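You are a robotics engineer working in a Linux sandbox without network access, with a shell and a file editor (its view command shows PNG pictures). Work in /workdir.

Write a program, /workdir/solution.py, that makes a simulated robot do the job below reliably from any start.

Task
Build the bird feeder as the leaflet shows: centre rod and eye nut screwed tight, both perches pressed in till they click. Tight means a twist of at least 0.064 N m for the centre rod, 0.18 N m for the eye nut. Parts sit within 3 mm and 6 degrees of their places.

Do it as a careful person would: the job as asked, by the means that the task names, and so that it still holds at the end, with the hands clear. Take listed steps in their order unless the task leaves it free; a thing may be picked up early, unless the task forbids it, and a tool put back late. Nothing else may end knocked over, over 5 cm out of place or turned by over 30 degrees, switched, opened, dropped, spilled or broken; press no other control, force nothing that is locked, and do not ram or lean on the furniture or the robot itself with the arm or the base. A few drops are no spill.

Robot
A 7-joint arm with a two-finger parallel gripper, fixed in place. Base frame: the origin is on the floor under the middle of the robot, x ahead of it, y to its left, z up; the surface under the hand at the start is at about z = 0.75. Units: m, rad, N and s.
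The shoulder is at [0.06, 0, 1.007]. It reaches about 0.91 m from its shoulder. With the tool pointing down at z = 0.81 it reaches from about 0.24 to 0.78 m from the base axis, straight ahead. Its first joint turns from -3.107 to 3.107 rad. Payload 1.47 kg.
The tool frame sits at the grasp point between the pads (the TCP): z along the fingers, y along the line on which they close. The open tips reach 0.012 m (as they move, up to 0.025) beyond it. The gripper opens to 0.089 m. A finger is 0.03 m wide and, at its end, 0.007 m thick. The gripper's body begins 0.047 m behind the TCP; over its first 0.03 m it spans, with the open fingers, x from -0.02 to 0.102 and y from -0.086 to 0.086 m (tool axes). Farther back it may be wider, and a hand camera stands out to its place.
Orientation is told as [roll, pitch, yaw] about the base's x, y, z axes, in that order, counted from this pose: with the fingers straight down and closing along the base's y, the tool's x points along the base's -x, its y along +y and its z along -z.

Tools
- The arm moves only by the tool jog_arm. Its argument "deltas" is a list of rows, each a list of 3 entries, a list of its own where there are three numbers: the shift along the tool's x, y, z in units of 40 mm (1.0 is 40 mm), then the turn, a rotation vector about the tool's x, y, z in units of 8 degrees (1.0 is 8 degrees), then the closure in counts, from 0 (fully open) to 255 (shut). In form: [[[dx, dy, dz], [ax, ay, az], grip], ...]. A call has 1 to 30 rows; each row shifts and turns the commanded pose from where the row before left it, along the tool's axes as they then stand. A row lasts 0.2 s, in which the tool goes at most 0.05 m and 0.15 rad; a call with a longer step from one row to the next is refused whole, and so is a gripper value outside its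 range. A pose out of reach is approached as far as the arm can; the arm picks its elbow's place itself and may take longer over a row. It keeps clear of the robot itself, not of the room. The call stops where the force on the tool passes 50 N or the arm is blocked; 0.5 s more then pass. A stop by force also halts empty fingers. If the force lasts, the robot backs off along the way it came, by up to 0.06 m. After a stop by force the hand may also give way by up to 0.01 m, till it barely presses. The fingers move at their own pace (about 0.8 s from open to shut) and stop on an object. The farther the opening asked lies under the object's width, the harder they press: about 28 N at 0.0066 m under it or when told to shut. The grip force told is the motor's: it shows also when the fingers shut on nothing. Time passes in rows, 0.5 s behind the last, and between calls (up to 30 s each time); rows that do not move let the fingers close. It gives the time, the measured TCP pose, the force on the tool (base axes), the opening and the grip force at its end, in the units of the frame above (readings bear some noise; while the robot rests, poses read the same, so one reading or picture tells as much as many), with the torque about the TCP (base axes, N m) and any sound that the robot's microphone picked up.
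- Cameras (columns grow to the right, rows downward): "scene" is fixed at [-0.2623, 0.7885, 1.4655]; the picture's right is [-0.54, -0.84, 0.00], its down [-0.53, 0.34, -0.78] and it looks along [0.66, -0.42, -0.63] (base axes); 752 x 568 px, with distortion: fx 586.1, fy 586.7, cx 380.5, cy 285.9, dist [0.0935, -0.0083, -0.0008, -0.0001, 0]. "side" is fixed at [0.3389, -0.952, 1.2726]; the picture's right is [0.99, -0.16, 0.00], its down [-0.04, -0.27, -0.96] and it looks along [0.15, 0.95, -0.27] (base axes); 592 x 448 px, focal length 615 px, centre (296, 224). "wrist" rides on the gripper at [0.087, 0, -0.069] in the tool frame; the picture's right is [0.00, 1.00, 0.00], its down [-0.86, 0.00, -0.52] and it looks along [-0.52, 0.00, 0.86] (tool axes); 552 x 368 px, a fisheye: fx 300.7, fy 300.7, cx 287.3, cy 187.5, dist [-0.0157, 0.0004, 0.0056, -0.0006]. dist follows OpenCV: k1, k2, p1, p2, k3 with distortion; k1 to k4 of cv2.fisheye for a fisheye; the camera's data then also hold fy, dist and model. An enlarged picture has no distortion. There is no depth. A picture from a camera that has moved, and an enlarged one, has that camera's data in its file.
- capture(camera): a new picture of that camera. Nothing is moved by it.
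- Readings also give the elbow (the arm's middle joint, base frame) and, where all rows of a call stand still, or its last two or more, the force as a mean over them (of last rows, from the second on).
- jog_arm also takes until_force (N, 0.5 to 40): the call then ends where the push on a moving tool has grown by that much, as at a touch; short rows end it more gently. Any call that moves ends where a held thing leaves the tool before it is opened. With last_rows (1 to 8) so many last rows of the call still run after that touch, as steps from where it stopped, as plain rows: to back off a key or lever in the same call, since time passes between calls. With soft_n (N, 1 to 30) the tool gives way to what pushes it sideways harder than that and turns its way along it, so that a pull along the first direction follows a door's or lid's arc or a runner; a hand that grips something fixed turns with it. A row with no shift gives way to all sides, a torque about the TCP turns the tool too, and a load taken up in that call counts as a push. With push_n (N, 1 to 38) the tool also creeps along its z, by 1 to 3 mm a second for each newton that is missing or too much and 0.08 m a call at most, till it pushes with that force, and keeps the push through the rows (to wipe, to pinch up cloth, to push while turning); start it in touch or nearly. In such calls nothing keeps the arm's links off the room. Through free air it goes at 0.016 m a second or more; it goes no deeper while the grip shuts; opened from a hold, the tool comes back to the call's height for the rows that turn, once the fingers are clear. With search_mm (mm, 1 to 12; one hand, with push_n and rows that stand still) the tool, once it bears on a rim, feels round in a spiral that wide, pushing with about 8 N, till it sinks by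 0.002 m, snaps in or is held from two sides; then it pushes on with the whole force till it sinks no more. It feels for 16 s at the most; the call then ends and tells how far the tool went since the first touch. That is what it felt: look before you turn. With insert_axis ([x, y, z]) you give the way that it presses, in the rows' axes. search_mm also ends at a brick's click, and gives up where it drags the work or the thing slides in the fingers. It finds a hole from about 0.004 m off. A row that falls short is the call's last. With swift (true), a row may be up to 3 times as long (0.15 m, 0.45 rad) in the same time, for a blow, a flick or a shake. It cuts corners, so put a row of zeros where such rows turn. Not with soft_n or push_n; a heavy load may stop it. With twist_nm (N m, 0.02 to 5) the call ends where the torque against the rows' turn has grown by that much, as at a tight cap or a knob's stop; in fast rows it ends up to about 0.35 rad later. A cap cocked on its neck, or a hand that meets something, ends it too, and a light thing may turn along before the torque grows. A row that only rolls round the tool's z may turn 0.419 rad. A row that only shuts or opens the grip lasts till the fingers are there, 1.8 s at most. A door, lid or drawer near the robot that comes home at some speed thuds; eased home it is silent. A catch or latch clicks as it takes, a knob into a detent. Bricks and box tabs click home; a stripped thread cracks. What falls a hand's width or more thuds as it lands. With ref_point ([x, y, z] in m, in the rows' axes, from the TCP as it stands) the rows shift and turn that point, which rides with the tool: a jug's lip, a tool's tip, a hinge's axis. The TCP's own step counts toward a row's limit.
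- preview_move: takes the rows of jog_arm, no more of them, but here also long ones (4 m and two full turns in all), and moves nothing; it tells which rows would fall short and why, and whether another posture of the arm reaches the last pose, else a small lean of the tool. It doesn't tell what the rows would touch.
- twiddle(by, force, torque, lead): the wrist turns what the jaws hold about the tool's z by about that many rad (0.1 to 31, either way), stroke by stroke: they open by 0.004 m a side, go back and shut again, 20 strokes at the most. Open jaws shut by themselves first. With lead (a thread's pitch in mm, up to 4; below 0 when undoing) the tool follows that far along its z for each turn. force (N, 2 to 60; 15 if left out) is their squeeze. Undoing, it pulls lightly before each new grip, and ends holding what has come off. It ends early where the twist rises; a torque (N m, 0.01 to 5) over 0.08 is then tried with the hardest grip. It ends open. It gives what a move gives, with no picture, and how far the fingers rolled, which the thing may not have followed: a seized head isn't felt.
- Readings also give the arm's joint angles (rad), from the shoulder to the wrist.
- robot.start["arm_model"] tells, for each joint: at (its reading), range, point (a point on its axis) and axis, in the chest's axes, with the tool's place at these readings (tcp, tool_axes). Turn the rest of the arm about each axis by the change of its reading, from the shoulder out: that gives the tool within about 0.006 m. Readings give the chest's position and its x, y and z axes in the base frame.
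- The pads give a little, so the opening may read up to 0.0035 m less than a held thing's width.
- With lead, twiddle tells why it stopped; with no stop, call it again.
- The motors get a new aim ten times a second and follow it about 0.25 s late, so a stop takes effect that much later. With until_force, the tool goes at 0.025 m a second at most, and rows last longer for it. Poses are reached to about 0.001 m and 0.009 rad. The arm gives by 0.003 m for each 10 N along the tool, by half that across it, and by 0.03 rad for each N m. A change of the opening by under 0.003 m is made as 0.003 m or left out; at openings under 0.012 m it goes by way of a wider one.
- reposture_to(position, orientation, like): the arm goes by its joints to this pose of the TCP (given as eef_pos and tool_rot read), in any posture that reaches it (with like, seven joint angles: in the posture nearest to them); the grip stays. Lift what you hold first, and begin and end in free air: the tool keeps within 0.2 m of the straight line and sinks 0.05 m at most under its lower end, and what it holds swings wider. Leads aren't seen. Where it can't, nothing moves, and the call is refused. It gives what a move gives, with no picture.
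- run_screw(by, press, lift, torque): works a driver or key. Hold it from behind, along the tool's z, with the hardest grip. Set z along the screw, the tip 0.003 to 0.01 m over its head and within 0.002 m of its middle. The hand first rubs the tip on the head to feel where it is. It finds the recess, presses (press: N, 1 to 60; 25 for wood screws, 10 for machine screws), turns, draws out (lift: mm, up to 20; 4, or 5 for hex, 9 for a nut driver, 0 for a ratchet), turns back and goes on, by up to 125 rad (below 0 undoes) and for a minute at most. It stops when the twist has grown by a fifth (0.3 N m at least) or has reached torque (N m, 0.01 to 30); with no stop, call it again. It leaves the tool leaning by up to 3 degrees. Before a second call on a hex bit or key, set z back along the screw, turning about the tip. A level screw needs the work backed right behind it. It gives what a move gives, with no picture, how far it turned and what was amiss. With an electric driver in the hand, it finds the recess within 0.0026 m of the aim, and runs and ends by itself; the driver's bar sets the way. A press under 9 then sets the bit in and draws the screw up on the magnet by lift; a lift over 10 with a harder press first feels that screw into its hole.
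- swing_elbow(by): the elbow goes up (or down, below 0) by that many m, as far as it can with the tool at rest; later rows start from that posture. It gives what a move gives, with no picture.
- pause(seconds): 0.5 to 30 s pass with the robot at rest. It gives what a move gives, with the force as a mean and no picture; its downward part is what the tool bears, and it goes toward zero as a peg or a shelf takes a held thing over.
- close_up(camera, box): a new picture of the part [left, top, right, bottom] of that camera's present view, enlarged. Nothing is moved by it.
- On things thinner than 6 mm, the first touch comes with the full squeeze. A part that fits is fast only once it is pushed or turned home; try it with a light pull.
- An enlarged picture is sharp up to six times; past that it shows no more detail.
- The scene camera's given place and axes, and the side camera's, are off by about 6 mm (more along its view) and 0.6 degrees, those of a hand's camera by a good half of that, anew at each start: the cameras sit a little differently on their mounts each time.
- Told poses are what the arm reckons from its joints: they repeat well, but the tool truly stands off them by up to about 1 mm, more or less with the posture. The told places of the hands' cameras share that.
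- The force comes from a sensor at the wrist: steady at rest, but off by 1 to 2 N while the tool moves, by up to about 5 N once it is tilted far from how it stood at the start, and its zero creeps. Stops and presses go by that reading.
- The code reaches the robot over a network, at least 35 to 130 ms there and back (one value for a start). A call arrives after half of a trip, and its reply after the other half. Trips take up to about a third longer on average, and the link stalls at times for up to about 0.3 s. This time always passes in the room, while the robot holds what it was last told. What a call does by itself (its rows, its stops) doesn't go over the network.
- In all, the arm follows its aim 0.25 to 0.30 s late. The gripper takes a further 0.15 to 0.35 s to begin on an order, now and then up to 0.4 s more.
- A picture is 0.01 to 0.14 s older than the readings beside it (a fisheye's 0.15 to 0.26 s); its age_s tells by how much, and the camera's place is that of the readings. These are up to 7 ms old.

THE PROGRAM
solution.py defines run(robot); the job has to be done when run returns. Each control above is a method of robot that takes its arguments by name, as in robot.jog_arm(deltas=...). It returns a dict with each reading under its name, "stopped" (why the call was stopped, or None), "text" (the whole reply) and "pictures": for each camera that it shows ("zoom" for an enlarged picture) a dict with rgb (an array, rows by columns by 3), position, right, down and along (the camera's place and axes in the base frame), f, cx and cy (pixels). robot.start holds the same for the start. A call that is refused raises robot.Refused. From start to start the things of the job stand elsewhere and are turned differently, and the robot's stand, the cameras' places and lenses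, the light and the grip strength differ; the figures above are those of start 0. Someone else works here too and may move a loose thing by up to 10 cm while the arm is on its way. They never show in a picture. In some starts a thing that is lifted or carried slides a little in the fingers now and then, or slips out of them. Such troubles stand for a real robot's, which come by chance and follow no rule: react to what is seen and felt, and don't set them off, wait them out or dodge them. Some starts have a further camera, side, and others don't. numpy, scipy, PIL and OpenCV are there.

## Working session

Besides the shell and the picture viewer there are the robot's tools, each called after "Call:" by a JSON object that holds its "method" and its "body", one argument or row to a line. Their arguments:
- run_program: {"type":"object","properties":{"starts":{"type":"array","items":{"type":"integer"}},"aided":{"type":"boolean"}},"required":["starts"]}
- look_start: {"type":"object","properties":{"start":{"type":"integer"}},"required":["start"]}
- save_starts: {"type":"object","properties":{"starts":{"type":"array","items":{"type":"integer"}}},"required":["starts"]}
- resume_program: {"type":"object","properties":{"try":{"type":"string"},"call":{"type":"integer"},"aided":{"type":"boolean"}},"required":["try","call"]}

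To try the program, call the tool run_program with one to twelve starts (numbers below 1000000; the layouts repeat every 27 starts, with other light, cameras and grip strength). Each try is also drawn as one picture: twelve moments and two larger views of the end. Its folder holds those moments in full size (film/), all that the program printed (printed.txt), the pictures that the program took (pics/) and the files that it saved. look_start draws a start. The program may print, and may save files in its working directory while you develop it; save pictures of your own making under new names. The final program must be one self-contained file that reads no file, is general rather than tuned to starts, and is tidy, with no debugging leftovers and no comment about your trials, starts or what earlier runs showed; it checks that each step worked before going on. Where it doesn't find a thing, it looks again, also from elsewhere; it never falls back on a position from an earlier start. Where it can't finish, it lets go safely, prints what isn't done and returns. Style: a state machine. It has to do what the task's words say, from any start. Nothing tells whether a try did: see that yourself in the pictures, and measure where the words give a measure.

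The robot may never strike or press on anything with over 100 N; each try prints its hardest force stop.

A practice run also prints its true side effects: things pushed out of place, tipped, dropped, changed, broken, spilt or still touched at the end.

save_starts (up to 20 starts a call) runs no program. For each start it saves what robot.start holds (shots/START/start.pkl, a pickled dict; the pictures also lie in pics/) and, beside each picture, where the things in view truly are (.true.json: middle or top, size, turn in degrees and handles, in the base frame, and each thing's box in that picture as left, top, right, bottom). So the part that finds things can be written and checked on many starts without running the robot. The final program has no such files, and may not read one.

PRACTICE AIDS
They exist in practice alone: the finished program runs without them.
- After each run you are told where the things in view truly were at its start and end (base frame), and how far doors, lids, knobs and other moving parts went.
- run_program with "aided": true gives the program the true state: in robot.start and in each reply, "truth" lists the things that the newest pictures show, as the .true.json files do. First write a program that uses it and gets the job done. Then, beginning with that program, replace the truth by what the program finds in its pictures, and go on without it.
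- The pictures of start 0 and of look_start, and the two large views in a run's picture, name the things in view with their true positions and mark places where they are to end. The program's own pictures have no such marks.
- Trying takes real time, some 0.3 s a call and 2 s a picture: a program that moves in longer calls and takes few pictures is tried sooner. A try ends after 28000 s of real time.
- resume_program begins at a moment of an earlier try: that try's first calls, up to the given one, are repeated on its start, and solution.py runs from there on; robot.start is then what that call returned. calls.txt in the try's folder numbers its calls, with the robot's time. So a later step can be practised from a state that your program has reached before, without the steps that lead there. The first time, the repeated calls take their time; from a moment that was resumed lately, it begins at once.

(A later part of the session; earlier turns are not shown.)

```bash
cd /workdir/dev; cat src/d_arm.py
```

```text
# ----------------------------------------------------------------------------------------------
# The arm
# ----------------------------------------------------------------------------------------------
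class Setback(Exception):
    """A step did not go as planned."""


class Kinematics:
    """The arm's joint model, for telling which poses it reaches and how the wrist has to turn."""

    def __init__(self, start):
        model = start["arm_model"]
        chest = shift(np.array(start["chest position"]) * 1000)
        chest[:3, :3] = np.array(start["chest axes"]).T
        self.zero = np.array(model["at"])
        self.low, self.high = np.array(model["range"]).T
        self.points = apply(chest, np.array(model["point"]) * 1000)
        self.axes = np.array([unit(chest[:3, :3] @ axis) for axis in model["axis"]])
        self.tool = chest @ frame(np.array(model["tcp"]) * 1000, *model["tool_axes"][1:])

    def forward(self, joints):
        """The tool's pose, and how it moves with each joint."""
        pose = np.eye(4)
        points, axes = np.empty((2, 7, 3))
        for k in range(7):
            points[k], axes[k] = apply(pose, self.points[k]), pose[:3, :3] @ self.axes[k]
            step = turn(self.axes[k] * (joints[k] - self.zero[k]))
            step[:3, 3] = self.points[k] - step[:3, :3] @ self.points[k]
            pose = pose @ step
        pose = pose @ self.tool
        return pose, np.vstack([np.cross(axes, pose[:3, 3] - points).T / 300, axes.T])

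    def solve(self, pose, seed=None):
        """Joint angles with the elbow up that reach the pose with room to spare, or None."""
        if seed is None:
            bearing = heading(pose[:3, 3] - 250 * pose[:3, 2] - self.points[0])
            seed = np.array([bearing, 0.4, 0, 1.5, 0, 1.1, 0])
            seed[6] = rotation_vector(inverse(self.forward(seed)[0]) @ pose)[2]
        joints = np.array(seed, float)
        moving = [0, 1, 3, 4, 5, 6]
        for _ in range(30):
            now, slopes = self.forward(joints)
            error = np.concatenate([(pose - now)[:3, 3] / 300, cv2.Rodrigues(pose[:3, :3] @ now[:3, :3].T)[0][:, 0]])
            if np.linalg.norm(error) < 1e-3:
                joints[6] = (joints[6] + np.pi) % (2 * np.pi) - np.pi
                roomy = (joints > self.low + 0.1).all() and (joints < self.high - 0.1).all()
                return joints if roomy and joints[3] > 0.6 and abs(joints[4]) < 2.0 else None
            slopes = slopes[:, moving]
            step = np.linalg.solve(slopes.T @ slopes + 1e-3 * np.eye(6), slopes.T @ error)
            joints[moving] += step * min(1.0, 0.5 / np.abs(step).max())
        return None


class Arm:
    """Moves the tool to poses and keeps the newest readings."""

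    ROW_SHIFT, ROW_TURN, ROWS = 40.0, rad(8), 30

    def __init__(self, robot):
        self.robot = robot
        self.reply = robot.start
        self.kinematics = Kinematics(robot.start)
        self.aim = self.pose
        self.closure = 0
        self.still = True
        self.snapped = False

    @property
    def pose(self):
        pose = shift(np.array(self.reply["eef_pos"]) * 1000)
        pose[:3, :3] = Rotation.from_euler("xyz", self.reply["tool_rot"]).as_matrix()
        return pose @ DOWN

    @property
    def gap(self):
        return self.reply["finger_gap"] * 1000

    @property
    def force(self):
        return np.array(self.reply.get("mean force", self.reply["wrist_force"]))

    @property
    def twist(self):
        return np.array(self.reply["moment"]) @ self.pose[:3, 2]

    @property
    def joints(self):
        return np.array(self.reply["joint angles"])

    def body(self):
        """The upper arm, the forearm and the hand, as shapes with their poses."""
        shoulder, elbow = self.kinematics.points[0], np.array(self.reply["elbow"]) * 1000
        links = Shape().cylinder(shoulder, elbow, 65).cylinder(elbow, apply(self.pose, -290 * Z), 70)
        return [(links, np.eye(4)), (hand_shape(round(self.gap)), self.pose)]

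    def call(self, control, **arguments):
        try:
            self.reply = getattr(self.robot, control)(**arguments)
        except self.robot.Refused as refusal:
            raise Setback(f"{control} was refused: {refusal}") from refusal
        heard = " ".join(line for line in self.reply["text"].splitlines() if line.startswith("heard"))
        self.snapped |= "snap" in heard or "click" in heard
        if heard: trace(heard)
        if "left the tool" in (self.reply["stopped"] or ""):
            self.aim, self.still = self.pose, False
            raise Setback("it slipped out of the fingers")
        return self.reply["stopped"]

    def follow(self, waypoints, step=35.0, swing=0.13, **options):
        """Goes straight from waypoint to waypoint. Returns why it stopped early, or None."""
        path = steps([self.aim, *waypoints], step, swing)
        for first in range(0, len(path) - 1, self.ROWS):
            piece = path[first:first + self.ROWS + 1]
            moves = [difference(a, b) for a, b in itertools.pairwise(piece)]
            rows = [[(move[:3] / self.ROW_SHIFT).tolist(), (move[3:] / self.ROW_TURN).tolist(), self.closure]
                    for move in moves]
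            stopped = self.call("jog_arm", deltas=rows, **options)
            self.aim = piece[-1]
            self.still = apart(piece[-2], piece[-1])[0] + 100 * apart(piece[-2], piece[-1])[1] < 0.1
            if stopped:
                self.aim = self.nearest_on(piece)
                return stopped
        return None

    def nearest_on(self, path):
        """Where on a path that was cut short the commanded pose has stayed."""
        pose = self.pose
        poses = [between(a, b, share) for a, b in itertools.pairwise(path) for share in np.linspace(0, 1, 21)]
        nearest = min(poses, key=lambda other: np.dot(apart(pose, other), (1, 100)))
        return nearest if np.dot(apart(pose, nearest), (1, 100)) < 4 else pose

    def move(self, *waypoints, step=35.0, **options):
        """Goes through free air."""
        stopped = self.follow(waypoints, step, **options)
        if stopped:
            raise Setback(f"the arm was stopped: {stopped}")
        distance, angle = apart(self.pose, self.aim)
        if distance > 1.5 or angle > 0.014:
            self.aim = self.pose
            if self.follow(waypoints[-1:], step, **options) or apart(self.pose, waypoints[-1])[0] > 4:
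                self.aim = self.pose
                raise Setback("the arm does not reach its aim")

    def rest(self, rows=2, **options):
        return self.follow([self.aim] * rows, **options)

    def calm(self):
        """Lets the arm come to rest, for a picture or a reading."""
        if not self.still:
            self.rest(2)

    def trim(self):
        """Takes the measured pose as the commanded one; only in free air."""
        self.calm()
        self.aim = self.pose

    def feel_for_hole(self, reach):
        """Presses down and feels round in a spiral till what is held sinks in."""
        self.call("jog_arm", deltas=[[[0, 0, 0], [0, 0, 0], self.closure]] * 3, push_n=10, search_mm=reach,
                  insert_axis=(-self.pose[2, :3]).tolist())
        self.aim = self.pose

    def closure_for(self, gap):
        """Sets the opening that the next rows ask for."""
        self.closure = int(np.clip(round(255 * (1 - gap / WIDE_OPEN)), 0, 255))

    def set_gap(self, gap):
        self.closure_for(gap)
        self.rest(1)

    def untwist(self):
        """Brings an elbow that has drifted aside back over the arm, with the tool staying where it is."""
        pose = self.aim
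        while abs(self.joints[2]) > 0.4:
            twist = self.joints[2]
            seed = self.joints - np.clip(twist, -0.5, 0.5) * np.array([-1, 0, 1, 0, 0, 0, 0])
            joints = self.kinematics.solve(pose, seed)
            if joints is None or abs(joints - self.joints).max() > 1.2:
                return
            t0 = self.reply["clock"]
            stopped = self.call("reposture_to", position=(pose[:3, 3] / 1000).tolist(), like=joints.tolist(),
                                orientation=Rotation.from_matrix((pose @ DOWN)[:3, :3]).as_euler("xyz").tolist())
            trace("untwist", twist, self.joints - joints, deg6(difference(pose, self.pose)), self.reply["clock"] - t0, stopped)
            self.aim, self.still = self.pose, False
            if stopped:
                raise Setback(f"the arm was stopped: {stopped}")
            if abs(self.joints[2]) > abs(twist) - 0.1:
                return

    def route(self, start, goal):
        """A straight way on which the tool turns as the joints allow."""
        first, last = self.kinematics.solve(start), self.kinematics.solve(goal)
        if last is None:
            raise Setback("a pose is out of reach")
        first = self.joints if first is None else first
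        first[6] += 2 * np.pi * round((self.joints[6] - first[6]) / (2 * np.pi)) * (start is self.aim)
        count = int(max(apart(start, goal)[0] / 35, np.abs(last - first)[4:].max() / 0.12)) + 1
        way = []
        for share in np.arange(1, count) / count:
            pose = self.kinematics.forward(first + share * (last - first))[0]
            pose[:3, 3] = start[:3, 3] + share * (goal - start)[:3, 3]
            way.append(pose)
        return way + [goal]
```

```bash
cd /workdir/dev; cat src/e_find.py src/f_world.py
```

```text
# ----------------------------------------------------------------------------------------------
# Finding things
# ----------------------------------------------------------------------------------------------
def find_floor(views, height):
    """The pose of the board, from the wooden rectangle of the feeder floor, or None."""
    cell = 4.0
    xs, ys = np.meshgrid(np.arange(-100, 1000, cell), np.arange(-900, 900, cell))
    grid = np.stack([xs, ys, np.full_like(xs, height + FLOOR_TOP)], -1)
    offsets = np.stack(np.meshgrid(*[np.arange(-48, 49) * cell] * 2), -1)
    best = Sighting(None, 0.7, 0)
    for view in views:
        wood = cv2.remap(view.tint("wood"), view.project(grid).astype(np.float32), None, cv2.INTER_LINEAR)
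        peaks = []
        for yaw in rad(np.arange(0, 180, 5)):
            outside = (np.abs(offsets @ turn(Z * yaw)[:2, :2]) - (120, 95)).max(-1)
            stencil = (outside < 0) - 0.7 * ((outside > 5) & (outside < 35))
            match = cv2.filter2D(wood, -1, stencil.astype(np.float32))
            row, column = np.unravel_index(match.argmax(), match.shape)
            peaks.append((match.max(), yaw, xs[row, column], ys[row, column]))
        _, yaw, x, y = max(peaks)
        seen = fit(FLOOR, shift(x, y, height) @ turn(Z * yaw), [view], (12, 12, 5, 0.3, 0.3, 4))
        if seen.share > best.share and view.shows(view.project(apply(seen.pose, FLOOR.corners))).mean() > 0.6:
            best = seen
    return best.pose


def find_leaflet(views, board, others):
    """The pose of the leaflet in the board's frame, from its white border, or None."""
    left, right, _, top_left = np.array(LEAFLET.lines)[:, 0]
    along, up, shares = unit(right - left), unit(top_left - left), np.linspace(0.03, 0.97, 12)[:, None]
    border = np.concatenate([left + shares * (right - left), left + shares * (top_left - left),
                             right + shares * (top_left - left)])
    inward = np.repeat([up, along, -along], len(shares), axis=0)
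    x, y, yaw = np.mgrid[-280:281:10, 150:421:6, -30:31:3].reshape(3, -1, 1)
    cos, sin = np.cos(rad(yaw)), np.sin(rad(yaw))

    def whiteness(view, points):
        points = np.stack([x + cos * points[:, 0] - sin * points[:, 1], y + sin * points[:, 0] + cos * points[:, 1],
                           0 * x + points[:, 2] + TABLE_TOP], -1)
        return np.log(view.colours(apply(board, points)).min(-1) + 20)

    contrast = sum(np.nan_to_num(np.clip(whiteness(view, border + 7 * inward) - whiteness(view, border - 7 * inward),
                                         -0.7, 0.7)).mean(1) for view in views)
    best = contrast.argmax()
    guess = board @ shift(x[best, 0], y[best, 0], TABLE_TOP) @ turn(Z * rad(yaw[best, 0]))
    seen = fit(LEAFLET, guess, views, (12, 12, 2, 1, 0.3, 3), others)
    return inverse(board) @ seen.pose if contrast[best] > 0.12 * len(views) and seen.share > 0.3 else None


class Hunt:
    """Looks in pictures for a sort of part, among the pixels of its colour that nothing known accounts for."""

    def __init__(self, kind, views, bench, *skipped):
        self.kind, self.views, self.bench = kind, views, bench
        self.others = bench.things(*skipped)
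        alike = [part.shape for part in bench.parts if part.kind.colour == kind.colour] + [LEAFLET]
        alike += {"wood": [FLOOR], "grey": [FITTINGS]}.get(kind.colour, [])
        self.maps = []
        for view in views:
            view = view.reduced(min(1.0, 700 / view.focal))
            tint = cv2.morphologyEx(view.tint(kind.colour), cv2.MORPH_CLOSE, np.ones((3, 3), np.uint8))
            view.tones = np.dstack([0.15 * cv2.GaussianBlur(tint, (0, 0), 1.0)] * 3)
            evidence = 2 * tint - 1
            for shape, pose in [*self.others, *view.blockers]:
                if shape in alike or shape not in (BOARD, FLOOR, FITTINGS):
                    covered = cv2.dilate(view.silhouette(shape, pose), np.ones((5, 5), np.uint8)) > 0
                    evidence[covered & ((evidence < 0) | (shape in alike))] = 0
            self.maps.append((view, evidence))

    def leads(self):
        """Places on the bench where a patch of the colour is seen, each with the map that shows it best."""
        size = np.sort(np.ptp(self.kind.shape.bounds, axis=0))
        found = []
        for index, (view, evidence) in enumerate(self.maps):
            patches = cv2.morphologyEx((evidence > 0.2).astype(np.uint8), cv2.MORPH_CLOSE, np.ones((3, 3), np.uint8))
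            _, _, stats, centres = cv2.connectedComponentsWithStats(patches)
            for area, centre in zip(stats[1:, cv2.CC_STAT_AREA], centres[1:]):
                point = view.on_level(centre, self.bench.level + size[0] / 2)
                way = point - view.eye
                area = area * (np.linalg.norm(way) / view.focal) ** 2 * (unit(way) @ view.pose[:3, 2]) ** 3
                if area > 0.2 * size[0] * size[2] and self.bench.holds(point):
                    found.append((min(area / (size[0] * size[2]), 1) * -way[2] / (way @ way), point, index))
        leads = []
        for _, point, index in sorted(found, key=lambda lead: -lead[0]):
            if sum(np.linalg.norm(point - other) < 20 + size[2] / 4 for other, _ in leads) < 2:
                leads.append((point, index))
        return leads[:8]

    def stencil(self, view, pose):
        """The silhouette, weighed against a band round it."""
        inside = view.silhouette(self.kind.shape, pose)
        width = int(5 * view.focal / np.linalg.norm(pose[:3, 3] - view.eye)) + 1
        band = cv2.dilate(inside, np.ones((2 * width + 1,) * 2, np.uint8)) - inside
        return inside, band

    def match(self, pose):
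        """How well a pose accounts for the colour: 1 at best."""
        gain, weight = 0.0, 1e-6
        for view, evidence in self.maps:
            inside, band = self.stencil(view, pose)
            gain += (evidence * inside).sum() - (np.maximum(evidence, 0) * band).sum()
            weight += (0.2 * inside + 0.8 * (evidence != 0) * inside).sum()
        return gain / weight

    def guesses(self, point, index):
        """Resting poses at a lead, each slid to where it covers most of the colour."""
        view, evidence = self.maps[index]
        shape = self.kind.shape
        reach = int((15 + 0.25 * np.ptp(shape.bounds, axis=0).max()) * view.focal / np.linalg.norm(point - view.eye))
        padded = np.pad(evidence, reach)
        for rest in self.kind.rests:
            guesses = []
            for turned in self.kind.headings(rest, 24):
                centre = apply(turned, shape.centre)
                pose = shift(point[0] - centre[0], point[1] - centre[1], self.bench.ground(point)) @ turned
                inside, band = self.stencil(view, pose)
                left, top, width, height = cv2.boundingRect(inside + band)
                if width:
                    window = padded[top:top + height + 2 * reach, left:left + width + 2 * reach]
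                    inside, band = (mask[top:top + height, left:left + width].astype(np.float32) for mask in (inside, band))
                    gain = (cv2.matchTemplate(window, inside, cv2.TM_CCORR)
                            - cv2.matchTemplate(np.maximum(window, 0), band, cv2.TM_CCORR))
                    _, best, _, offset = cv2.minMaxLoc(gain)
                    centre = apply(pose, shape.centre)
                    moved = view.on_level(view.project(centre) + offset - reach, centre[2])
                    guesses.append((best, shift(moved - centre) @ pose))
            chosen = []
            for _, pose in sorted(guesses, key=lambda guess: -guess[0]):
                if len(chosen) < 2 and all(apart(pose, other)[1] > 0.9 for other in chosen):
                    chosen.append(pose)
            yield from chosen

    def fitted(self, pose, views, spread):
        shape = self.kind.shape
        centre = apply(pose, shape.centre)
        views = [view for view in views if view.shows(view.project(centre))]
        return fit(shape, pose, views, spread, self.others, inverse(pose) @ shift(centre))

    def best(self, near=None, extra=()):
        """The likeliest pose of such a part, near a point if one is given, or None."""
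        leads = [lead for lead in self.leads() if near is None or np.linalg.norm(lead[0] - near) < 130]
        guesses = sorted((pose for lead in leads for pose in self.guesses(*lead)), key=lambda pose: -self.match(pose))
        guesses = [*extra, *guesses[:6]]
        patches = [view for view, _ in self.maps]
        for keep, spread in ((4, (5, 5, 8, 12, 12, 10)), (3, (3, 3, 5, 12, 12, 6))):
            moved = [self.fitted(pose, patches, spread).pose for pose in guesses]
            guesses = [max(pair, key=self.match) for pair in zip(guesses, moved)]
            guesses = sorted(guesses, key=lambda pose: -self.match(pose))[:keep]
        sightings = [self.fitted(pose, self.views, (1.5, 1.5, 2, 3, 3, 3)) for pose in [*guesses, *extra]]
        merits = [self.match(seen.pose) * seen.share for seen in sightings]
        if max(merits, default=0) < 0.1:
            return None
        seen = sightings[np.argmax(merits)]
        rivals = [self.fitted(seen.pose @ flip, self.views, (1, 1, 1, 2, 2, 2)) for flip in self.kind.flips]
        seen = max([seen, *rivals], key=lambda rival: (rival.share - 0.45) * rival.length)
        self.dbg = (float(round(max(merits), 2)), float(round(seen.share, 2)), len(leads))
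        return seen.pose


# ----------------------------------------------------------------------------------------------
# The bench, and ways across it
# ----------------------------------------------------------------------------------------------
class Bench:
    """What is known of the things before the robot."""

    HEIGHT = 762.0

    def __init__(self):
        self.board = None
        self.leaflet = None
        self.parts = kit()

    def pose(self, part):
        return self.board @ part.pose

    def note(self, part, pose):
        part.pose = inverse(self.board) @ pose

    def things(self, *skipped):
        """Shapes with their poses in the base frame."""
        if self.board is None:
            return []
        things = [(shape, self.board) for shape in (BOARD, FLOOR, FITTINGS) if shape not in skipped]
        things += [(part.shape, self.pose(part)) for part in self.parts
                   if part.pose is not None and part not in skipped]
        return things + ([] if self.leaflet is None else [(LEAFLET, self.board @ self.leaflet)])

    @property
    def level(self):
        return self.HEIGHT if self.board is None else self.board[2, 3]

    def holds(self, point):
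        """Whether a point lies on the board or so near it that a part may be there."""
        x, y, _ = apply(inverse(self.board), point)
        return abs(x) < 560 and -260 < y < 340

    def ground(self, point):
        """The height of the surface under a point."""
        x, y, _ = apply(inverse(self.board), point)
        top = FLOOR_TOP if abs(x) < 120 and abs(y) < 95 else 0 if abs(x) < 410 and abs(y + 5) < 165 else TABLE_TOP
        return self.level + top

    def room(self, shape, pose, things, limit):
        """How far a shape stays from the table and the things, counted up to the limit."""
        limit = min(limit, apply(pose, shape.corners)[:, 2].min() - self.level - TABLE_TOP)
        back = inverse(pose)
        for other, place in things:
            if limit <= 0:
                break
            limit = shape.room(other, back @ place, limit)
        return limit


class Pilot:
    """Takes the hand, and what it holds, across the bench."""

    CRUISE = 175.0

    def __init__(self, arm, bench):
        self.arm, self.bench = arm, bench
        self.load, self.held = None, None

    def bodies(self):
        """The shapes that ride with the tool, with their poses in its frame."""
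        bodies = [(hand_shape(round(self.arm.gap)), np.eye(4))]
        return bodies + ([] if self.load is None else [(self.load.shape, self.held)])

    def room(self, tool, limit=15.0):
        things = self.bench.things(self.load)
        for shape, pose in self.bodies():
            limit = self.bench.room(shape, tool @ pose, things, limit)
        return limit

    def is_free(self, way):
        """Whether a way keeps its distance from all things, but for straight above its ends."""
        poses = steps(way, 12.0, 0.12)
        gone = np.cumsum([0] + [np.linalg.norm((b - a)[:2, 3]) + 100 * apart(a, b)[1]
                                for a, b in itertools.pairwise(poses)])
        first, last = (min(self.room(pose), 4) - 1.5 for pose in (poses[0], poses[-1]))
        needs = np.minimum(12.0, np.minimum(first + 0.2 * gone, last + 0.2 * (gone[-1] - gone)))
        return all(self.room(pose, need + 0.1) >= need for pose, need in zip(poses, needs) if need > 0)

    def overhead(self, pose, clearance):
        """A pose above this one with all that the arm carries so high over the board, if the arm reaches it."""
        lowest = min(apply(pose @ place, shape.corners)[:, 2].min() for shape, place in self.bodies())
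        lift = self.bench.level + clearance - lowest
        while lift > 0 and self.arm.kinematics.solve(raised(pose, lift)) is None:
            lift -= 15
        return raised(pose, max(lift, 0))

    def ways(self, start, goal):
        distance, angle = apart(start, goal)
        if np.linalg.norm((goal - start)[:2, 3]) < 50 and angle < 0.5:
            yield [goal]
        across = self.arm.route(start, goal)
        for clearance in (self.CRUISE, self.CRUISE + 60):
            yield [self.overhead(pose, clearance) for pose in [start, *across]] + [goal]
        middle = shift(np.append(400 * unit((start + goal)[:2, 3]), self.bench.level + 300))
        for turned in (start, goal):
            middle[:3, :3] = turned[:3, :3]
            if self.arm.kinematics.solve(middle) is not None:
                across = self.arm.route(start, middle) + self.arm.route(middle, goal)
                yield [self.overhead(pose, self.CRUISE) for pose in [start, *across]] + [goal]

    def travel(self, goal):
        start = self.arm.aim
        for way in self.ways(start, goal):
            if self.is_free([start, *way]):
                if len(way) > 1 and self.room(way[-2], 20) >= 20:
                    self.arm.move(*way[:-1])
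                    self.arm.untwist()
                    way = way[-1:]
                return self.arm.move(*way)
        raise Setback("there is no free way")
```

```bash
cd /workdir/dev; cat src/g_eyes.py src/h_plan.py
```

```text
# ----------------------------------------------------------------------------------------------
# The cameras
# ----------------------------------------------------------------------------------------------
class Eyes:
    """Takes pictures with the hand camera, whose true place on its mount it works out, and with the fixed ones."""

    def __init__(self, robot, arm, bench, pilot):
        self.robot, self.arm, self.bench, self.pilot = robot, arm, bench, pilot
        self.lenses = robot.start["pictures"]
        self.mount = inverse(arm.pose) @ View(self.lenses["wrist"]).pose
        self.correction = np.eye(4)
        self.fixed = {name: View(picture) for name, picture in self.lenses.items() if name != "wrist"}

    def hand_view(self, picture):
        fingers = Shape()
        fingers.solids = hand_shape(round(self.arm.gap)).solids[:12]
        return View(picture, self.correction, [(fingers, self.arm.pose)])

    def wide(self):
        self.arm.calm()
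        return self.hand_view(self.robot.capture(camera="wrist")["pictures"]["wrist"])

    def enlarged(self, camera, pixels, margin):
        """An enlarged picture of the part of a camera's view that holds these pixels."""
        size = np.array(self.lenses[camera]["rgb"].shape[1::-1])
        low, high = np.clip([pixels.min(0) - margin, pixels.max(0) + margin], 0, size)
        half = np.maximum((high - low) / 2, 46)
        middle = np.clip((low + high) / 2, half, size - half)
        box = np.concatenate([middle - half, middle + half]).round().astype(int).tolist()
        return self.robot.close_up(camera=camera, box=box)["pictures"]["zoom"]

    def close(self, points, margin=8):
        """An enlarged picture of these points from the hand camera."""
        self.arm.calm()
        lens = self.lenses["wrist"]
        local = apply(inverse(self.arm.pose @ self.mount), points)
        sideways = np.linalg.norm(local[:, :2], axis=1, keepdims=True) + 1e-9
        pixels = local[:, :2] / sideways * np.arctan2(sideways, local[:, 2:]) * lens["f"] + (lens["cx"], lens["cy"])
        return self.hand_view(self.enlarged("wrist", pixels, margin))

    def from_the_room(self, points=None):
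        """Pictures from the fixed cameras, whole or enlarged round the points."""
        self.arm.calm()
        views = []
        for camera, whole in self.fixed.items():
            if points is None:
                picture = self.robot.capture(camera=camera)["pictures"][camera]
            else:
                picture = self.enlarged(camera, whole.project(points), 12)
            views.append(View(picture, inverse(whole.told) @ whole.pose, self.arm.body()))
        return views

    def set_right(self, view, spread, *skipped):
        """Moves a fixed camera so that it sees the floor where the floor is. Says whether it could."""
        seen = fit(FLOOR, self.bench.board, [view], spread, self.bench.things(FLOOR, BOARD, *skipped))
        trace("set_right", seen.share, seen.length, deg6(difference(self.bench.board, seen.pose)))
        if seen.share > 0.55 and seen.length > 30:
            view.pose = self.bench.board @ inverse(seen.pose) @ view.pose
            return True
        return False

    def calibrate_room(self):
        for whole, view in zip(self.fixed.values(), self.from_the_room(apply(self.bench.board, FLOOR.corners))):
            if self.set_right(view, (14, 14, 10, 0.5, 0.5, 0.7)):
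                whole.pose = whole.told @ inverse(view.told) @ view.pose

    def standpoint(self, target, distance, azimuth, slant):
        """The tool's pose with the camera looking at a target, towards an azimuth and so far off the vertical."""
        along = np.array([np.cos(azimuth) * np.sin(slant), np.sin(azimuth) * np.sin(slant), -np.cos(slant)])
        down = np.array([np.cos(azimuth) * np.cos(slant), np.sin(azimuth) * np.cos(slant), np.sin(slant)])
        return frame(target - distance * along, down, along) @ inverse(self.mount)

    def go_to_see(self, target, distance, azimuth, slant):
        """Brings the camera before a target, as near to the wanted direction as the arm can. Says whether it could."""
        choices = itertools.product((0, 15, -15, 30, -30, 50, -50, 75, -75, 110, -110, 180), (0, -15, 15, 30), (0, 60))
        for veer, dip, back in sorted(choices, key=lambda c: abs(c[0]) + 1.5 * abs(c[1]) + 0.5 * c[2]):
            tool = self.standpoint(target, distance + back, azimuth + rad(veer), slant + rad(dip))
            if self.arm.kinematics.solve(tool) is not None and self.pilot.room(tool, 25) >= 25:
                self.pilot.travel(tool)
                return True
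        return False

    def calibrate(self, views, board):
        """Fits the board's pose and the camera's place on its mount to pictures of the floor from all round."""
        spread = np.array([30, 30, 30, 0.002, 0.002, 0.1, 5, 5, 8, 0.015, 0.015, 0.015])
        start = board
        sights = [fit(FLOOR, board, [view], (12, 12, 10, 1, 1, 1.5)) for view in views]
        sights = [(view, inverse(view.pose) @ seen) for view, (seen, score, _) in zip(views, sights) if score > 0.6]
        if len(sights) < 3:
            raise Setback("the floor is not seen well enough")
        marks = FLOOR.corners[FLOOR.corners[:, 2] > 1]

        def misses(guess):
            errors = []
            for view, seen in sights:
                expected = apply(inverse(view.told @ motion(guess[6:])) @ start @ motion(guess[:6]), marks)
                found = apply(seen, marks)
                errors.append(300 * (expected[:, :2] / expected[:, 2:] - found[:, :2] / found[:, 2:]).ravel() / 0.3)
            return np.concatenate([*errors, guess / spread])

        best = least_squares(misses, np.zeros(12), x_scale=spread, loss="soft_l1").x
        self.correction = motion(best[6:])
        for view in views:
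            view.pose = view.told @ self.correction
        return start @ motion(best[:6]), np.abs(misses(best)[:-12]).mean() * 0.3


# ----------------------------------------------------------------------------------------------
# Choosing grips
# ----------------------------------------------------------------------------------------------
Stance = collections.namedtuple("Stance", "cost pose opening")
Plan = collections.namedtuple("Plan", "cost grip take put final")


class Planner:
    """Chooses how to take a part and how to set it down, within reach and clear of all things."""

    STEEPEST = rad(68)

    def __init__(self, arm, bench):
        self.arm, self.bench = arm, bench

    def stance(self, part, grip, pose, margins, rise, bound=np.inf):
        """The best of the equal poses of a part for this grip, with the opening for it, or None.

        The open fingers keep one of the margins from the part, and the hand can rise so far straight up.
        """
        things = self.bench.things(part)
        choices = []
        for twin in part.kind.twins:
            tool = pose @ twin @ grip.pose
            lean = angle_between(tool[:3, 2], -Z)
            if lean < self.STEEPEST:
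                choices.append(((lean / rad(35)) ** 2 + 1.5 * max(-tool[2, 0], 0), pose @ twin, tool))
        best = None
        for cost, turned, tool in sorted(choices, key=lambda choice: choice[0]):
            if cost >= bound - 0.02:
                break
            for margin in margins:
                opening = min(round(grip.width + 2 * margin), int(WIDE_OPEN))
                room = 8.0
                for gap, height in [(round(grip.width), 0)] + [(opening, k) for k in np.arange(0, rise + 1, 12)]:
                    room = self.bench.room(hand_shape(gap), raised(tool, height), things, room)
                    if room < 0.4:
                        break
                total = cost + 1.5 / room - 1.5 / 8 + 4 / margin - 4 / margins[0] if room >= 0.4 else np.inf
                if total < bound:
                    total += self.strain(tool, rise)
                if total < bound:
                    best, bound = Stance(total, turned, opening), total
                if room > 4:
                    break
        return best

    def strain(self, tool, rise):
        """The cost of a pose for the arm: without bounds where it is out of reach."""
        low = self.arm.kinematics.solve(tool)
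        high = None if low is None else self.arm.kinematics.solve(raised(tool, rise), low)
        if high is None or abs(high[6] - low[6]) > 1:
            return np.inf
        return 2 * max(0.95 - high[3], 0) + max(abs(low[6]) - 2.5, 0) + 0.3 * max(abs(low[4]) - 0.8, 0)

    def take(self, part, grip, pose, bound=np.inf):
        return self.stance(part, grip, pose, (8, 5, 3), 48, bound)

    def put(self, part, grip, pose, rise, bound=np.inf):
        return self.stance(part, grip, pose, (2,), rise, bound)

    def direct(self, part, pose):
        """The best plan that takes a part from this pose to its place in one grip, or None."""
        best = None
        goal = self.bench.board @ raised(part.place, part.release)
        for grip in sorted(part.kind.grips, key=lambda grip: grip.cost):
            if part.kind in (ROD, NUT) and grip.pose[2, 2] > -0.999:
                continue
            bound = (np.inf if best is None else best.cost) - grip.cost
            take = self.take(part, grip, pose, bound)
            put = take and self.put(part, grip, goal, part.entry + 20, bound - take.cost)
            if put:
                best = Plan(grip.cost + take.cost + put.cost, grip, take, put, True)
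        return best

    def spots(self, part):
        """Free places on the board, well apart and within easy reach, the best first."""
        things = self.bench.things(part, BOARD)
        rated = []
        for x, y in itertools.product(range(-360, 361, 20), range(-125, 116, 20)):
            point = apply(self.bench.board, (x, y, 0))
            probes = point + np.outer((5, 60, 120), Z)
            room = min(shape.distance(apply(inverse(pose), probes), 90.0) for shape, pose in things)
            if room > 30:
                rated.append((room - abs(np.linalg.norm(point[:2]) - 470) / 5, point))
        spots = []
        for _, point in sorted(rated, key=lambda item: -item[0]):
            if len(spots) < 3 and all(np.linalg.norm(point - other) > 100 for other in spots):
                spots.append(point)
        return spots

    def indirect(self, part, pose, moves, spots):
        """A plan that sets a part down at a free spot, from where so many more moves bring it to its place."""
        kind = part.kind
        takes = [(grip, take) for grip in kind.grips if (take := self.take(part, grip, pose))]
        for rest, spot in itertools.product(kind.rests[:1] if moves == 1 else kind.rests, spots):
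            plans = []
            for turned in kind.headings(rest, 12):
                goal = shift(spot - apply(turned, kind.shape.centre) * (1, 1, 0)) @ turned
                choices = [Plan(grip.cost + take.cost + put.cost, grip, take, put, False)
                           for grip, take in takes if (put := self.put(part, grip, goal, 36))]
                plans += sorted(choices, key=lambda plan: plan.cost)[:1]
            for plan in sorted(plans, key=lambda plan: plan.cost):
                if self.search(part, plan.put.pose, moves, spots):
                    return plan
        return None

    def search(self, part, pose, moves, spots):
        return self.direct(part, pose) if moves == 1 else self.indirect(part, pose, moves - 1, spots[:])

    def plan(self, part):
        """The first move of the shortest series that brings a part to its place."""
        pose = self.bench.pose(part)
        plan = self.direct(part, pose)
        for moves in (1, 2):
            plan = plan or self.indirect(part, pose, moves, self.spots(part))
        if plan is None:
            raise Setback("no grip was found")
        return plan
```

```bash
cd /workdir/dev; cat src/i_build.py
```

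```text
# ----------------------------------------------------------------------------------------------
# The job, as a state machine: each state does one step, checks it and names the next state
# ----------------------------------------------------------------------------------------------
def ball(centre, radius):
    return np.concatenate([ring(centre, radius, axis, 8) for axis in (X, Y, Z)])


class Builder:
    def __init__(self, robot):
        self.arm, self.bench = Arm(robot), Bench()
        self.pilot, self.planner = Pilot(self.arm, self.bench), Planner(self.arm, self.bench)
        self.eyes = Eyes(robot, self.arm, self.bench, self.pilot)
        self.views = [View(picture) for picture in robot.start["pictures"].values()]
        self.part = self.plan = None
        self.setbacks = 0

    def work(self, state):
        while state:
            on_state(self, state)
            try:
                state = state()
            except Setback as setback:
                trace("SETBACK", setback)
                self.setbacks += 1
                state = self.recover if self.setbacks < 7 else self.give_up

    def holding(self):
        return self.pilot.load is not None and -3.5 < self.arm.gap - self.plan.grip.width < 2

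    def recover(self):
        arm, pilot, part = self.arm, self.pilot, self.part
        if self.holding():
            self.attempt += 1
            arm.move(raised(arm.aim, max(part.entry - part.release + 15 - self.height(), 5)), step=6)
            return self.carry
        if pilot.load is not None:
            self.bench.note(part, arm.pose @ pilot.held)
            part.pose[2, 3], pilot.load = 0, None
        arm.set_gap(max(arm.gap, self.plan.take.opening if self.plan else 0))
        arm.move(raised(arm.aim, 30), step=6)
        return self.search

    def give_up(self):
        trace("GIVE UP", self.part.name)
        print("gave up", self.part.name)
        if self.holding():
            return None
        self.part.fitted = True
        return self.choose

    def search(self):
        part, bench = self.part, self.bench
        last, views = None if part.pose is None else bench.pose(part)[:3, 3], []
        part.pose = None
        if last is not None and self.eyes.go_to_see(last, 380, heading(last) + np.pi, 0):
            views.append(self.eyes.close(ball(last, 190), 0))
            pose = Hunt(part.kind, views, bench).best()
            trace("near", pose is not None)
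            if pose is not None:
                bench.note(part, pose)
                return self.locate
        self.views = self.overview()
        if not self.find(part, self.views):
            raise Setback("it is not to be seen")
        return self.locate

    # ---- getting to know the bench ----

    def find_board(self):
        board = find_floor(self.views, self.bench.level)
        self.bench.board = board if board[:3, 1] @ board[:3, 3] > 0 else board @ HALF_TURN
        return self.calibrate

    def calibrate(self):
        board, views = self.bench.board, []
        way_round = 1 if self.arm.joints[6] < 0 else -1
        for azimuth, slant in ((40, 31), (110, 10), (180, 25), (250, 42), (320, 15)):
            if self.eyes.go_to_see(apply(board, FLOOR_TOP * Z), 330, heading(board[:3, 3]) - way_round * rad(azimuth), rad(slant)):
                views.append(self.eyes.close(apply(board, FLOOR.corners), 14))
        self.bench.board, miss = self.eyes.calibrate(views, board)
        trace("miss", miss, deg6(difference(UPRIGHT, self.eyes.correction)))
        return self.survey

    def overview(self):
        board, views = self.bench.board, []
        for x in (-330, -110, 110, 330):
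            if self.eyes.go_to_see(apply(board, (x, 0, 0)), 380, heading(-board[:3, 1]), 0):
                views.append(self.eyes.close(apply(board, rectangle(x, 10, 0, 480, 480)), 0))
        return views

    def find(self, part, views):
        """Notes where the pictures, or closer looks at what they hint at, show a part. Says whether they do."""
        hunt = Hunt(part.kind, views, self.bench)
        pose = hunt.best()
        for point, _ in hunt.leads() if pose is None else ():
            pose = Hunt(part.kind, self.look_round(point, part.shape), self.bench).best(point)
            if pose is not None:
                break
        if pose is not None:
            self.bench.note(part, pose)
            trace("found", part.name, part.pose[:3, 3], np.degrees(angle_between(part.pose[:3, 2], Z)))
        return pose is not None

    def survey(self):
        bench, views = self.bench, self.overview()
        self.eyes.calibrate_room()
        bench.leaflet = find_leaflet(views + self.eyes.from_the_room()[:1], bench.board, bench.things())
        trace("leaflet", None if bench.leaflet is None else bench.leaflet[:3, 3])
        for part in sorted(bench.parts, key=lambda part: -np.ptp(part.shape.bounds, axis=0).prod()):
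            if part.pose is None:
                self.find(part, views)
        return self.choose

    # ---- one part ----

    def choose(self):
        self.part = next((part for part in self.bench.parts if not part.fitted), None)
        self.setbacks = self.attempt = 0
        return None if self.part is None else self.search if self.part.pose is None else self.locate

    def look_round(self, centre, shape, sides=((0, 10), (80, 38))):
        """Close pictures, from above and from one side, of a shape with its middle at this point."""
        radius, views = np.linalg.norm(np.ptp(shape.bounds, axis=0)) / 2, []
        for azimuth, slant in sides:
            if self.eyes.go_to_see(centre, 190 + 1.3 * radius, heading(centre) + rad(140 + azimuth), rad(slant)):
                views.append(self.eyes.close(ball(centre, radius + 8), 4))
        return views

    def locate(self):
        part, bench = self.part, self.bench
        pose = bench.pose(part)
        self.views = self.look_round(apply(pose, part.shape.centre), part.shape)
        if part.kind in (WEDGE, CUP, ROOF, NUT):
            hunt = Hunt(part.kind, self.views, bench, part)
            seen = hunt.best(pose[:3, 3], [pose])
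            if seen is None:
                raise Setback("it is not where it was")
            trace(hunt.dbg)
        else:
            seen, share, _ = fit(part.shape, pose, self.views, (2.5, 2.5, 0.3, 0.05, 0.05, 1), bench.things(part, BOARD))
            trace(share)
            if share < 0.45:
                raise Setback("it is not where it was")
        show(self.views, part.shape, seen, bench.things(part))
        trace("moved", deg6(difference(pose, seen)))
        bench.note(part, seen)
        return self.take

    def take(self):
        part, bench, arm = self.part, self.bench, self.arm
        self.plan = plan = self.planner.plan(part)
        trace("plan", plan.cost, plan.final, apply(plan.grip.pose, (0, 0, tip_depth(plan.grip.width))), plan.grip.pose[:3, 2], plan.grip.pose[2, 0])
        tool = plan.take.pose @ plan.grip.pose
        arm.closure_for(plan.take.opening)
        self.pilot.travel(raised(tool, 48))
        arm.trim()
        view = self.eyes.close(apply(plan.take.pose, part.shape.corners), 14)
        level = inverse(plan.take.pose) @ shift(apply(plan.take.pose, part.shape.centre))
        seen = fit(part.shape, plan.take.pose, [view], (2, 2, 0.3, 0.2, 0.2, 2), bench.things(part), level)
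        show([view], part.shape, seen.pose, bench.things(part))
        trace("hover", seen.share, deg6(difference(plan.take.pose @ level, seen.pose @ level)))
        if seen.share < 0.3:
            raise Setback("it is not where it was")
        pose = fit(part.shape, plan.take.pose, [view, *self.views], (1, 1, 0.3, 0.1, 0.1, 1), bench.things(part), level,
                   search=False).pose
        tool = pose @ plan.grip.pose
        stopped = arm.follow([raised(tool, 40), tool], step=5, until_force=5)
        if stopped and apart(arm.pose, tool)[0] > 2.5:
            raise Setback(f"the fingers met something: {stopped}")
        arm.set_gap(0)
        trace("gap", arm.gap, arm.force, deg6(difference(tool, arm.pose)), stopped)
        if not plan.grip.width - 3.5 < arm.gap < plan.grip.width + 1.5:
            raise Setback("the fingers did not get it")
        self.pilot.load = part
        self.pilot.held = inverse(plan.grip.pose @ motion(difference(tool, arm.pose) * (1, 0, 1, 0, 1, 0)))
        self.first_sight = self.look_in_hand("gripped")
        arm.move(raised(arm.aim, 25), step=6)
        return self.carry

    def look_in_hand(self, tag):
        part, arm, pilot = self.part, self.arm, self.pilot
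        arm.calm()
        pose = arm.pose @ pilot.held
        view = self.eyes.close(apply(pose, part.shape.corners), 10)
        seen = fit(part.shape, pose, [view], (3, 0.3, 3, 0.3, 3, 0.3), self.bench.things(part, BOARD), inverse(pilot.held))
        show([view], part.shape, seen.pose, self.bench.things(part, BOARD))
        trace(tag, seen.share, deg6(difference(UPRIGHT, inverse(arm.pose) @ seen.pose @ inverse(pilot.held))), arm.gap, true_in_hand(self))
        return view

    def carry(self):
        self.target = inverse(self.bench.board) @ self.plan.put.pose
        if not self.plan.final:
            self.pilot.travel(self.tool_at(20))
            return self.set_down
        self.pilot.travel(self.tool_at(self.part.entry - self.part.release + 15))
        return self.line_up

    def tool_for(self, pose):
        """The tool's pose with the held part at this pose on the board."""
        return self.bench.board @ pose @ inverse(self.pilot.held)

    def tool_at(self, height):
        """The tool's pose with the held part so high over its target."""
        return self.tool_for(raised(self.target, height))

    def set_down(self):
        self.look_in_hand("carried")
        self.arm.follow([self.tool_at(-3)], step=3, until_force=3)
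        self.state("set")
        if self.height() > 4:
            raise Setback("something is in the way")
        return self.release

    def line_up(self):
        part, bench, arm, pilot = self.part, self.bench, self.arm, self.pilot
        arm.trim()
        views = [self.look_in_hand("carried"), self.eyes.close(apply(bench.board, FLOOR.corners), 5)]
        others = [*bench.things(part, FLOOR, BOARD), (part.shape, arm.pose @ pilot.held)]
        floor = fit(FLOOR, bench.board, views, (1.5, 1.5, 0.3, 0.05, 0.05, 0.5), others)
        trace("floor", floor.share, floor.length, deg6(difference(bench.board, floor.pose)))
        show(views[1:], FLOOR, floor.pose, others)
        bench.board = floor.pose
        self.views = views + self.eyes.from_the_room(np.concatenate([apply(bench.board, FLOOR.corners), apply(arm.pose @ pilot.held, part.shape.corners)]))
        return {GABLE: self.tilt_in, TROUGH: self.tilt_in, CUP: self.tilt_in, PANE: self.slide_in}.get(part.kind, self.lower)

    def height(self):
        """How high the held part is over its target."""
        centre = self.part.shape.centre
        return (apply(self.arm.pose @ self.pilot.held, centre) - apply(self.bench.board @ self.target, centre))[2]

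    def state(self, tag):
        trace(tag, self.height(), deg6(difference(self.bench.board @ shift(self.target[:3, 3]), self.arm.pose @ self.pilot.held @ inverse(self.target) @ shift(self.target[:3, 3]))),
              self.arm.force, self.arm.gap, (self.arm.reply["stopped"] or "")[:50])

    def guide(self, poses, force):
        """Takes the held part through poses on the board. Says whether it met less than this force."""
        return not self.arm.follow([self.tool_for(pose) for pose in poses], step=4, swing=0.04, until_force=force)

    def tilt_in(self):
        """Sets one corner into its slot, slides it against the walls, and rights the part on the way down."""
        part, target = self.part, self.target
        half, tilt = {GABLE: ((6, 30), (8, 3.5)), TROUGH: ((62, 3), (2, 12)), CUP: ((17, 0), (8, 0))}[part.kind]
        hand = self.tool_for(target)
        sides = np.where(np.abs(target[:2, 3]) > 1, np.sign(target[:2, 3]),
                         np.copysign(1, apply(inverse(self.bench.board), hand[:3, 3])[:2])) * np.sign(half)
        corner = target[:3, 3] + np.append(sides * half, part.entry - part.release)
        lean = np.cross(Z, np.append(sides * rad(tilt), 0))

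        def pose(inside, depth, share):
            return (shift(corner - np.append(sides * inside, depth)) @ turn(share * lean) @ shift(-corner)
                    @ raised(target, part.entry - part.release))

        self.arm.move(self.tool_for(pose(1.8, -4, 1)), step=8, swing=0.06)
        for args in ((1.8, 1.8, 1), (-0.6, 2.6, 1), (-0.6, 3.6, 0)):
            if not self.guide([pose(*args)], 12): self.state(str(args))
        self.guide([raised(target, 2), raised(target, -0.5)], 12); self.arm.calm()
        self.state("down")
        if self.height() > 1.5:
            raise Setback("it does not go in")
        return self.release

    def slide_in(self):
        """Hooks one end of a pane into its groove, then the other, each from the low side of the gable's slope."""
        target = self.target
        side = np.sign(target[1, 3])
        end = np.copysign(1, apply(inverse(self.bench.board), self.tool_for(target)[:3, 3])[0])

        def pose(along, first, second):
            first, second = (np.array([x * 53.5, side * out, GROOVE_LIP - target[2, 3] + up])
                             for x, (out, up) in ((end, first), (-end, second)))
            tilt = turn(np.cross(end * X, unit(first - second)))
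            foot = target[:3, 3]
            return shift(foot + first + end * along * X) @ tilt @ shift(-foot - end * 53.5 * X) @ target

        self.arm.move(self.tool_for(pose(-1.5, (3, 5), (3, 13))), step=8, swing=0.06)
        for args in ((-1.5, (3, 0.6), (3, 8.6)), (-1.5, (-1, 0.6), (-1, 8.6)), (-1.5, (-0.8, -3), (-0.8, 5)),
                     (1.4, (0, -3), (3, 5)), (1.4, (0, -3.5), (3, 0.6)), (1.4, (0, -3.5), (-1, 0.6)),
                     (1.2, (0, -5), (-0.8, -4)), (0, (0, -9), (0, -9))):
            if not self.guide([pose(*args)], 4):
                self.state(str(args))
                raise Setback("it does not go in")
        self.guide([raised(target, -1)], 5); self.arm.calm()
        self.state("down")
        if self.height() > 2.5:
            raise Setback("it does not go in")
        return self.release

    def lower(self):
        """Lowers a part straight, and feels for the way where it meets a rim."""
        part, arm = self.part, self.arm
        arm.move(self.tool_at(part.entry - part.release + 4), step=8)
        self.state("over")
        for twist in (0, 0.5, -1, 1.5, -2):
            self.guide([inverse(self.bench.board) @ raised(arm.aim, -self.height() - 1.5) @ self.pilot.held], 5)
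            self.state("down")
            if self.height() < 2.5 or part.kind is PERCH:
                return {ROD: self.screw, NUT: self.screw, PERCH: self.press}.get(part.kind, self.release)
            centre = shift(apply(arm.aim @ self.pilot.held, (0, 0, 0)))
            arm.follow([centre @ turn(Z * rad(twist)) @ inverse(centre) @ arm.aim])
            arm.feel_for_hole(3)
            self.state("felt")
        raise Setback("it does not go in")

    def screw(self):
        """Turns the part by half turns, with a new grip after each, till it resists."""
        part, arm = self.part, self.arm
        first = np.clip(1.4 - arm.joints[6], 0, np.pi)
        for stroke in range(40):
            angle = np.pi if stroke else first
            turns = [arm.aim @ shift(0, 0, share * angle / (2 * np.pi)) @ turn(Z * share * angle) for share in (0.5, 1)]
            stopped = arm.follow(turns, swing=0.2, twist_nm=0.05 if part.kind is ROD else 0.1)
            if stopped or stroke < 2: self.state(f"stroke {stroke} {arm.joints[6]} {arm.reply['moment']}")
            if stopped:
                return self.tighten
            self.grip_anew()
        raise Setback("it does not come tight")

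    def tighten(self):
        arm = self.arm
        wanted = 0.1 if self.part.kind is ROD else 0.24
        log = []
        for _ in range(24):
            if arm.joints[6] > 2.4:
                self.grip_anew()
            arm.follow([arm.aim @ turn(Z * 0.1)])
            twists = [-arm.twist]
            for _ in range(2):
                arm.rest(1)
                twists.append(-arm.twist)
            log.append(np.round(np.array(twists) * 100).astype(int).tolist())
            if np.mean(twists[1:]) > wanted:
                break
        trace("twist", log)
        return self.release

    def grip_anew(self):
        arm = self.arm
        arm.set_gap(self.plan.grip.width + 8 if self.part.kind is ROD else 44)
        trace("zero", arm.twist) if arm.joints[6] > 2.4 else 0
        arm.move(*[arm.aim @ turn(-Z * np.pi * share) for share in (0.5, 1)], swing=0.4)
        arm.set_gap(0)

    def press(self):
        arm = self.arm
        arm.snapped = False
        for force in (12, 17, 22, 28):
            arm.follow([raised(arm.aim, -force * 0.7)], step=2, until_force=force)
            self.state(f"press {force}")
            if arm.snapped:
                return self.release
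        raise Setback("it does not click")

    def release(self):
        part, arm = self.part, self.arm
        self.bench.note(part, arm.pose @ self.pilot.held)
        arm.set_gap(self.plan.put.opening)
        self.pilot.load = None
        arm.move(raised(arm.aim, 30), step=6)
        if not self.plan.final:
            return self.locate
        part.pose = part.place
        part.fitted = True
        return self.check

    def check(self):
        part = self.part
        views = self.look_round(apply(self.bench.pose(part), part.shape.centre), part.shape, ((20, 40),))
        seen = fit(part.shape, self.bench.pose(part), views, (0.5, 0.5, 5, 2, 2, 0.5 if part.kind is not NUT else 90), self.bench.things(part, FLOOR))
        show(views, part.shape, seen.pose, self.bench.things(part, FLOOR))
        trace("check", seen.share, deg6(difference(self.bench.pose(part), seen.pose)), true_in_hand(self, True))
        return self.choose
```

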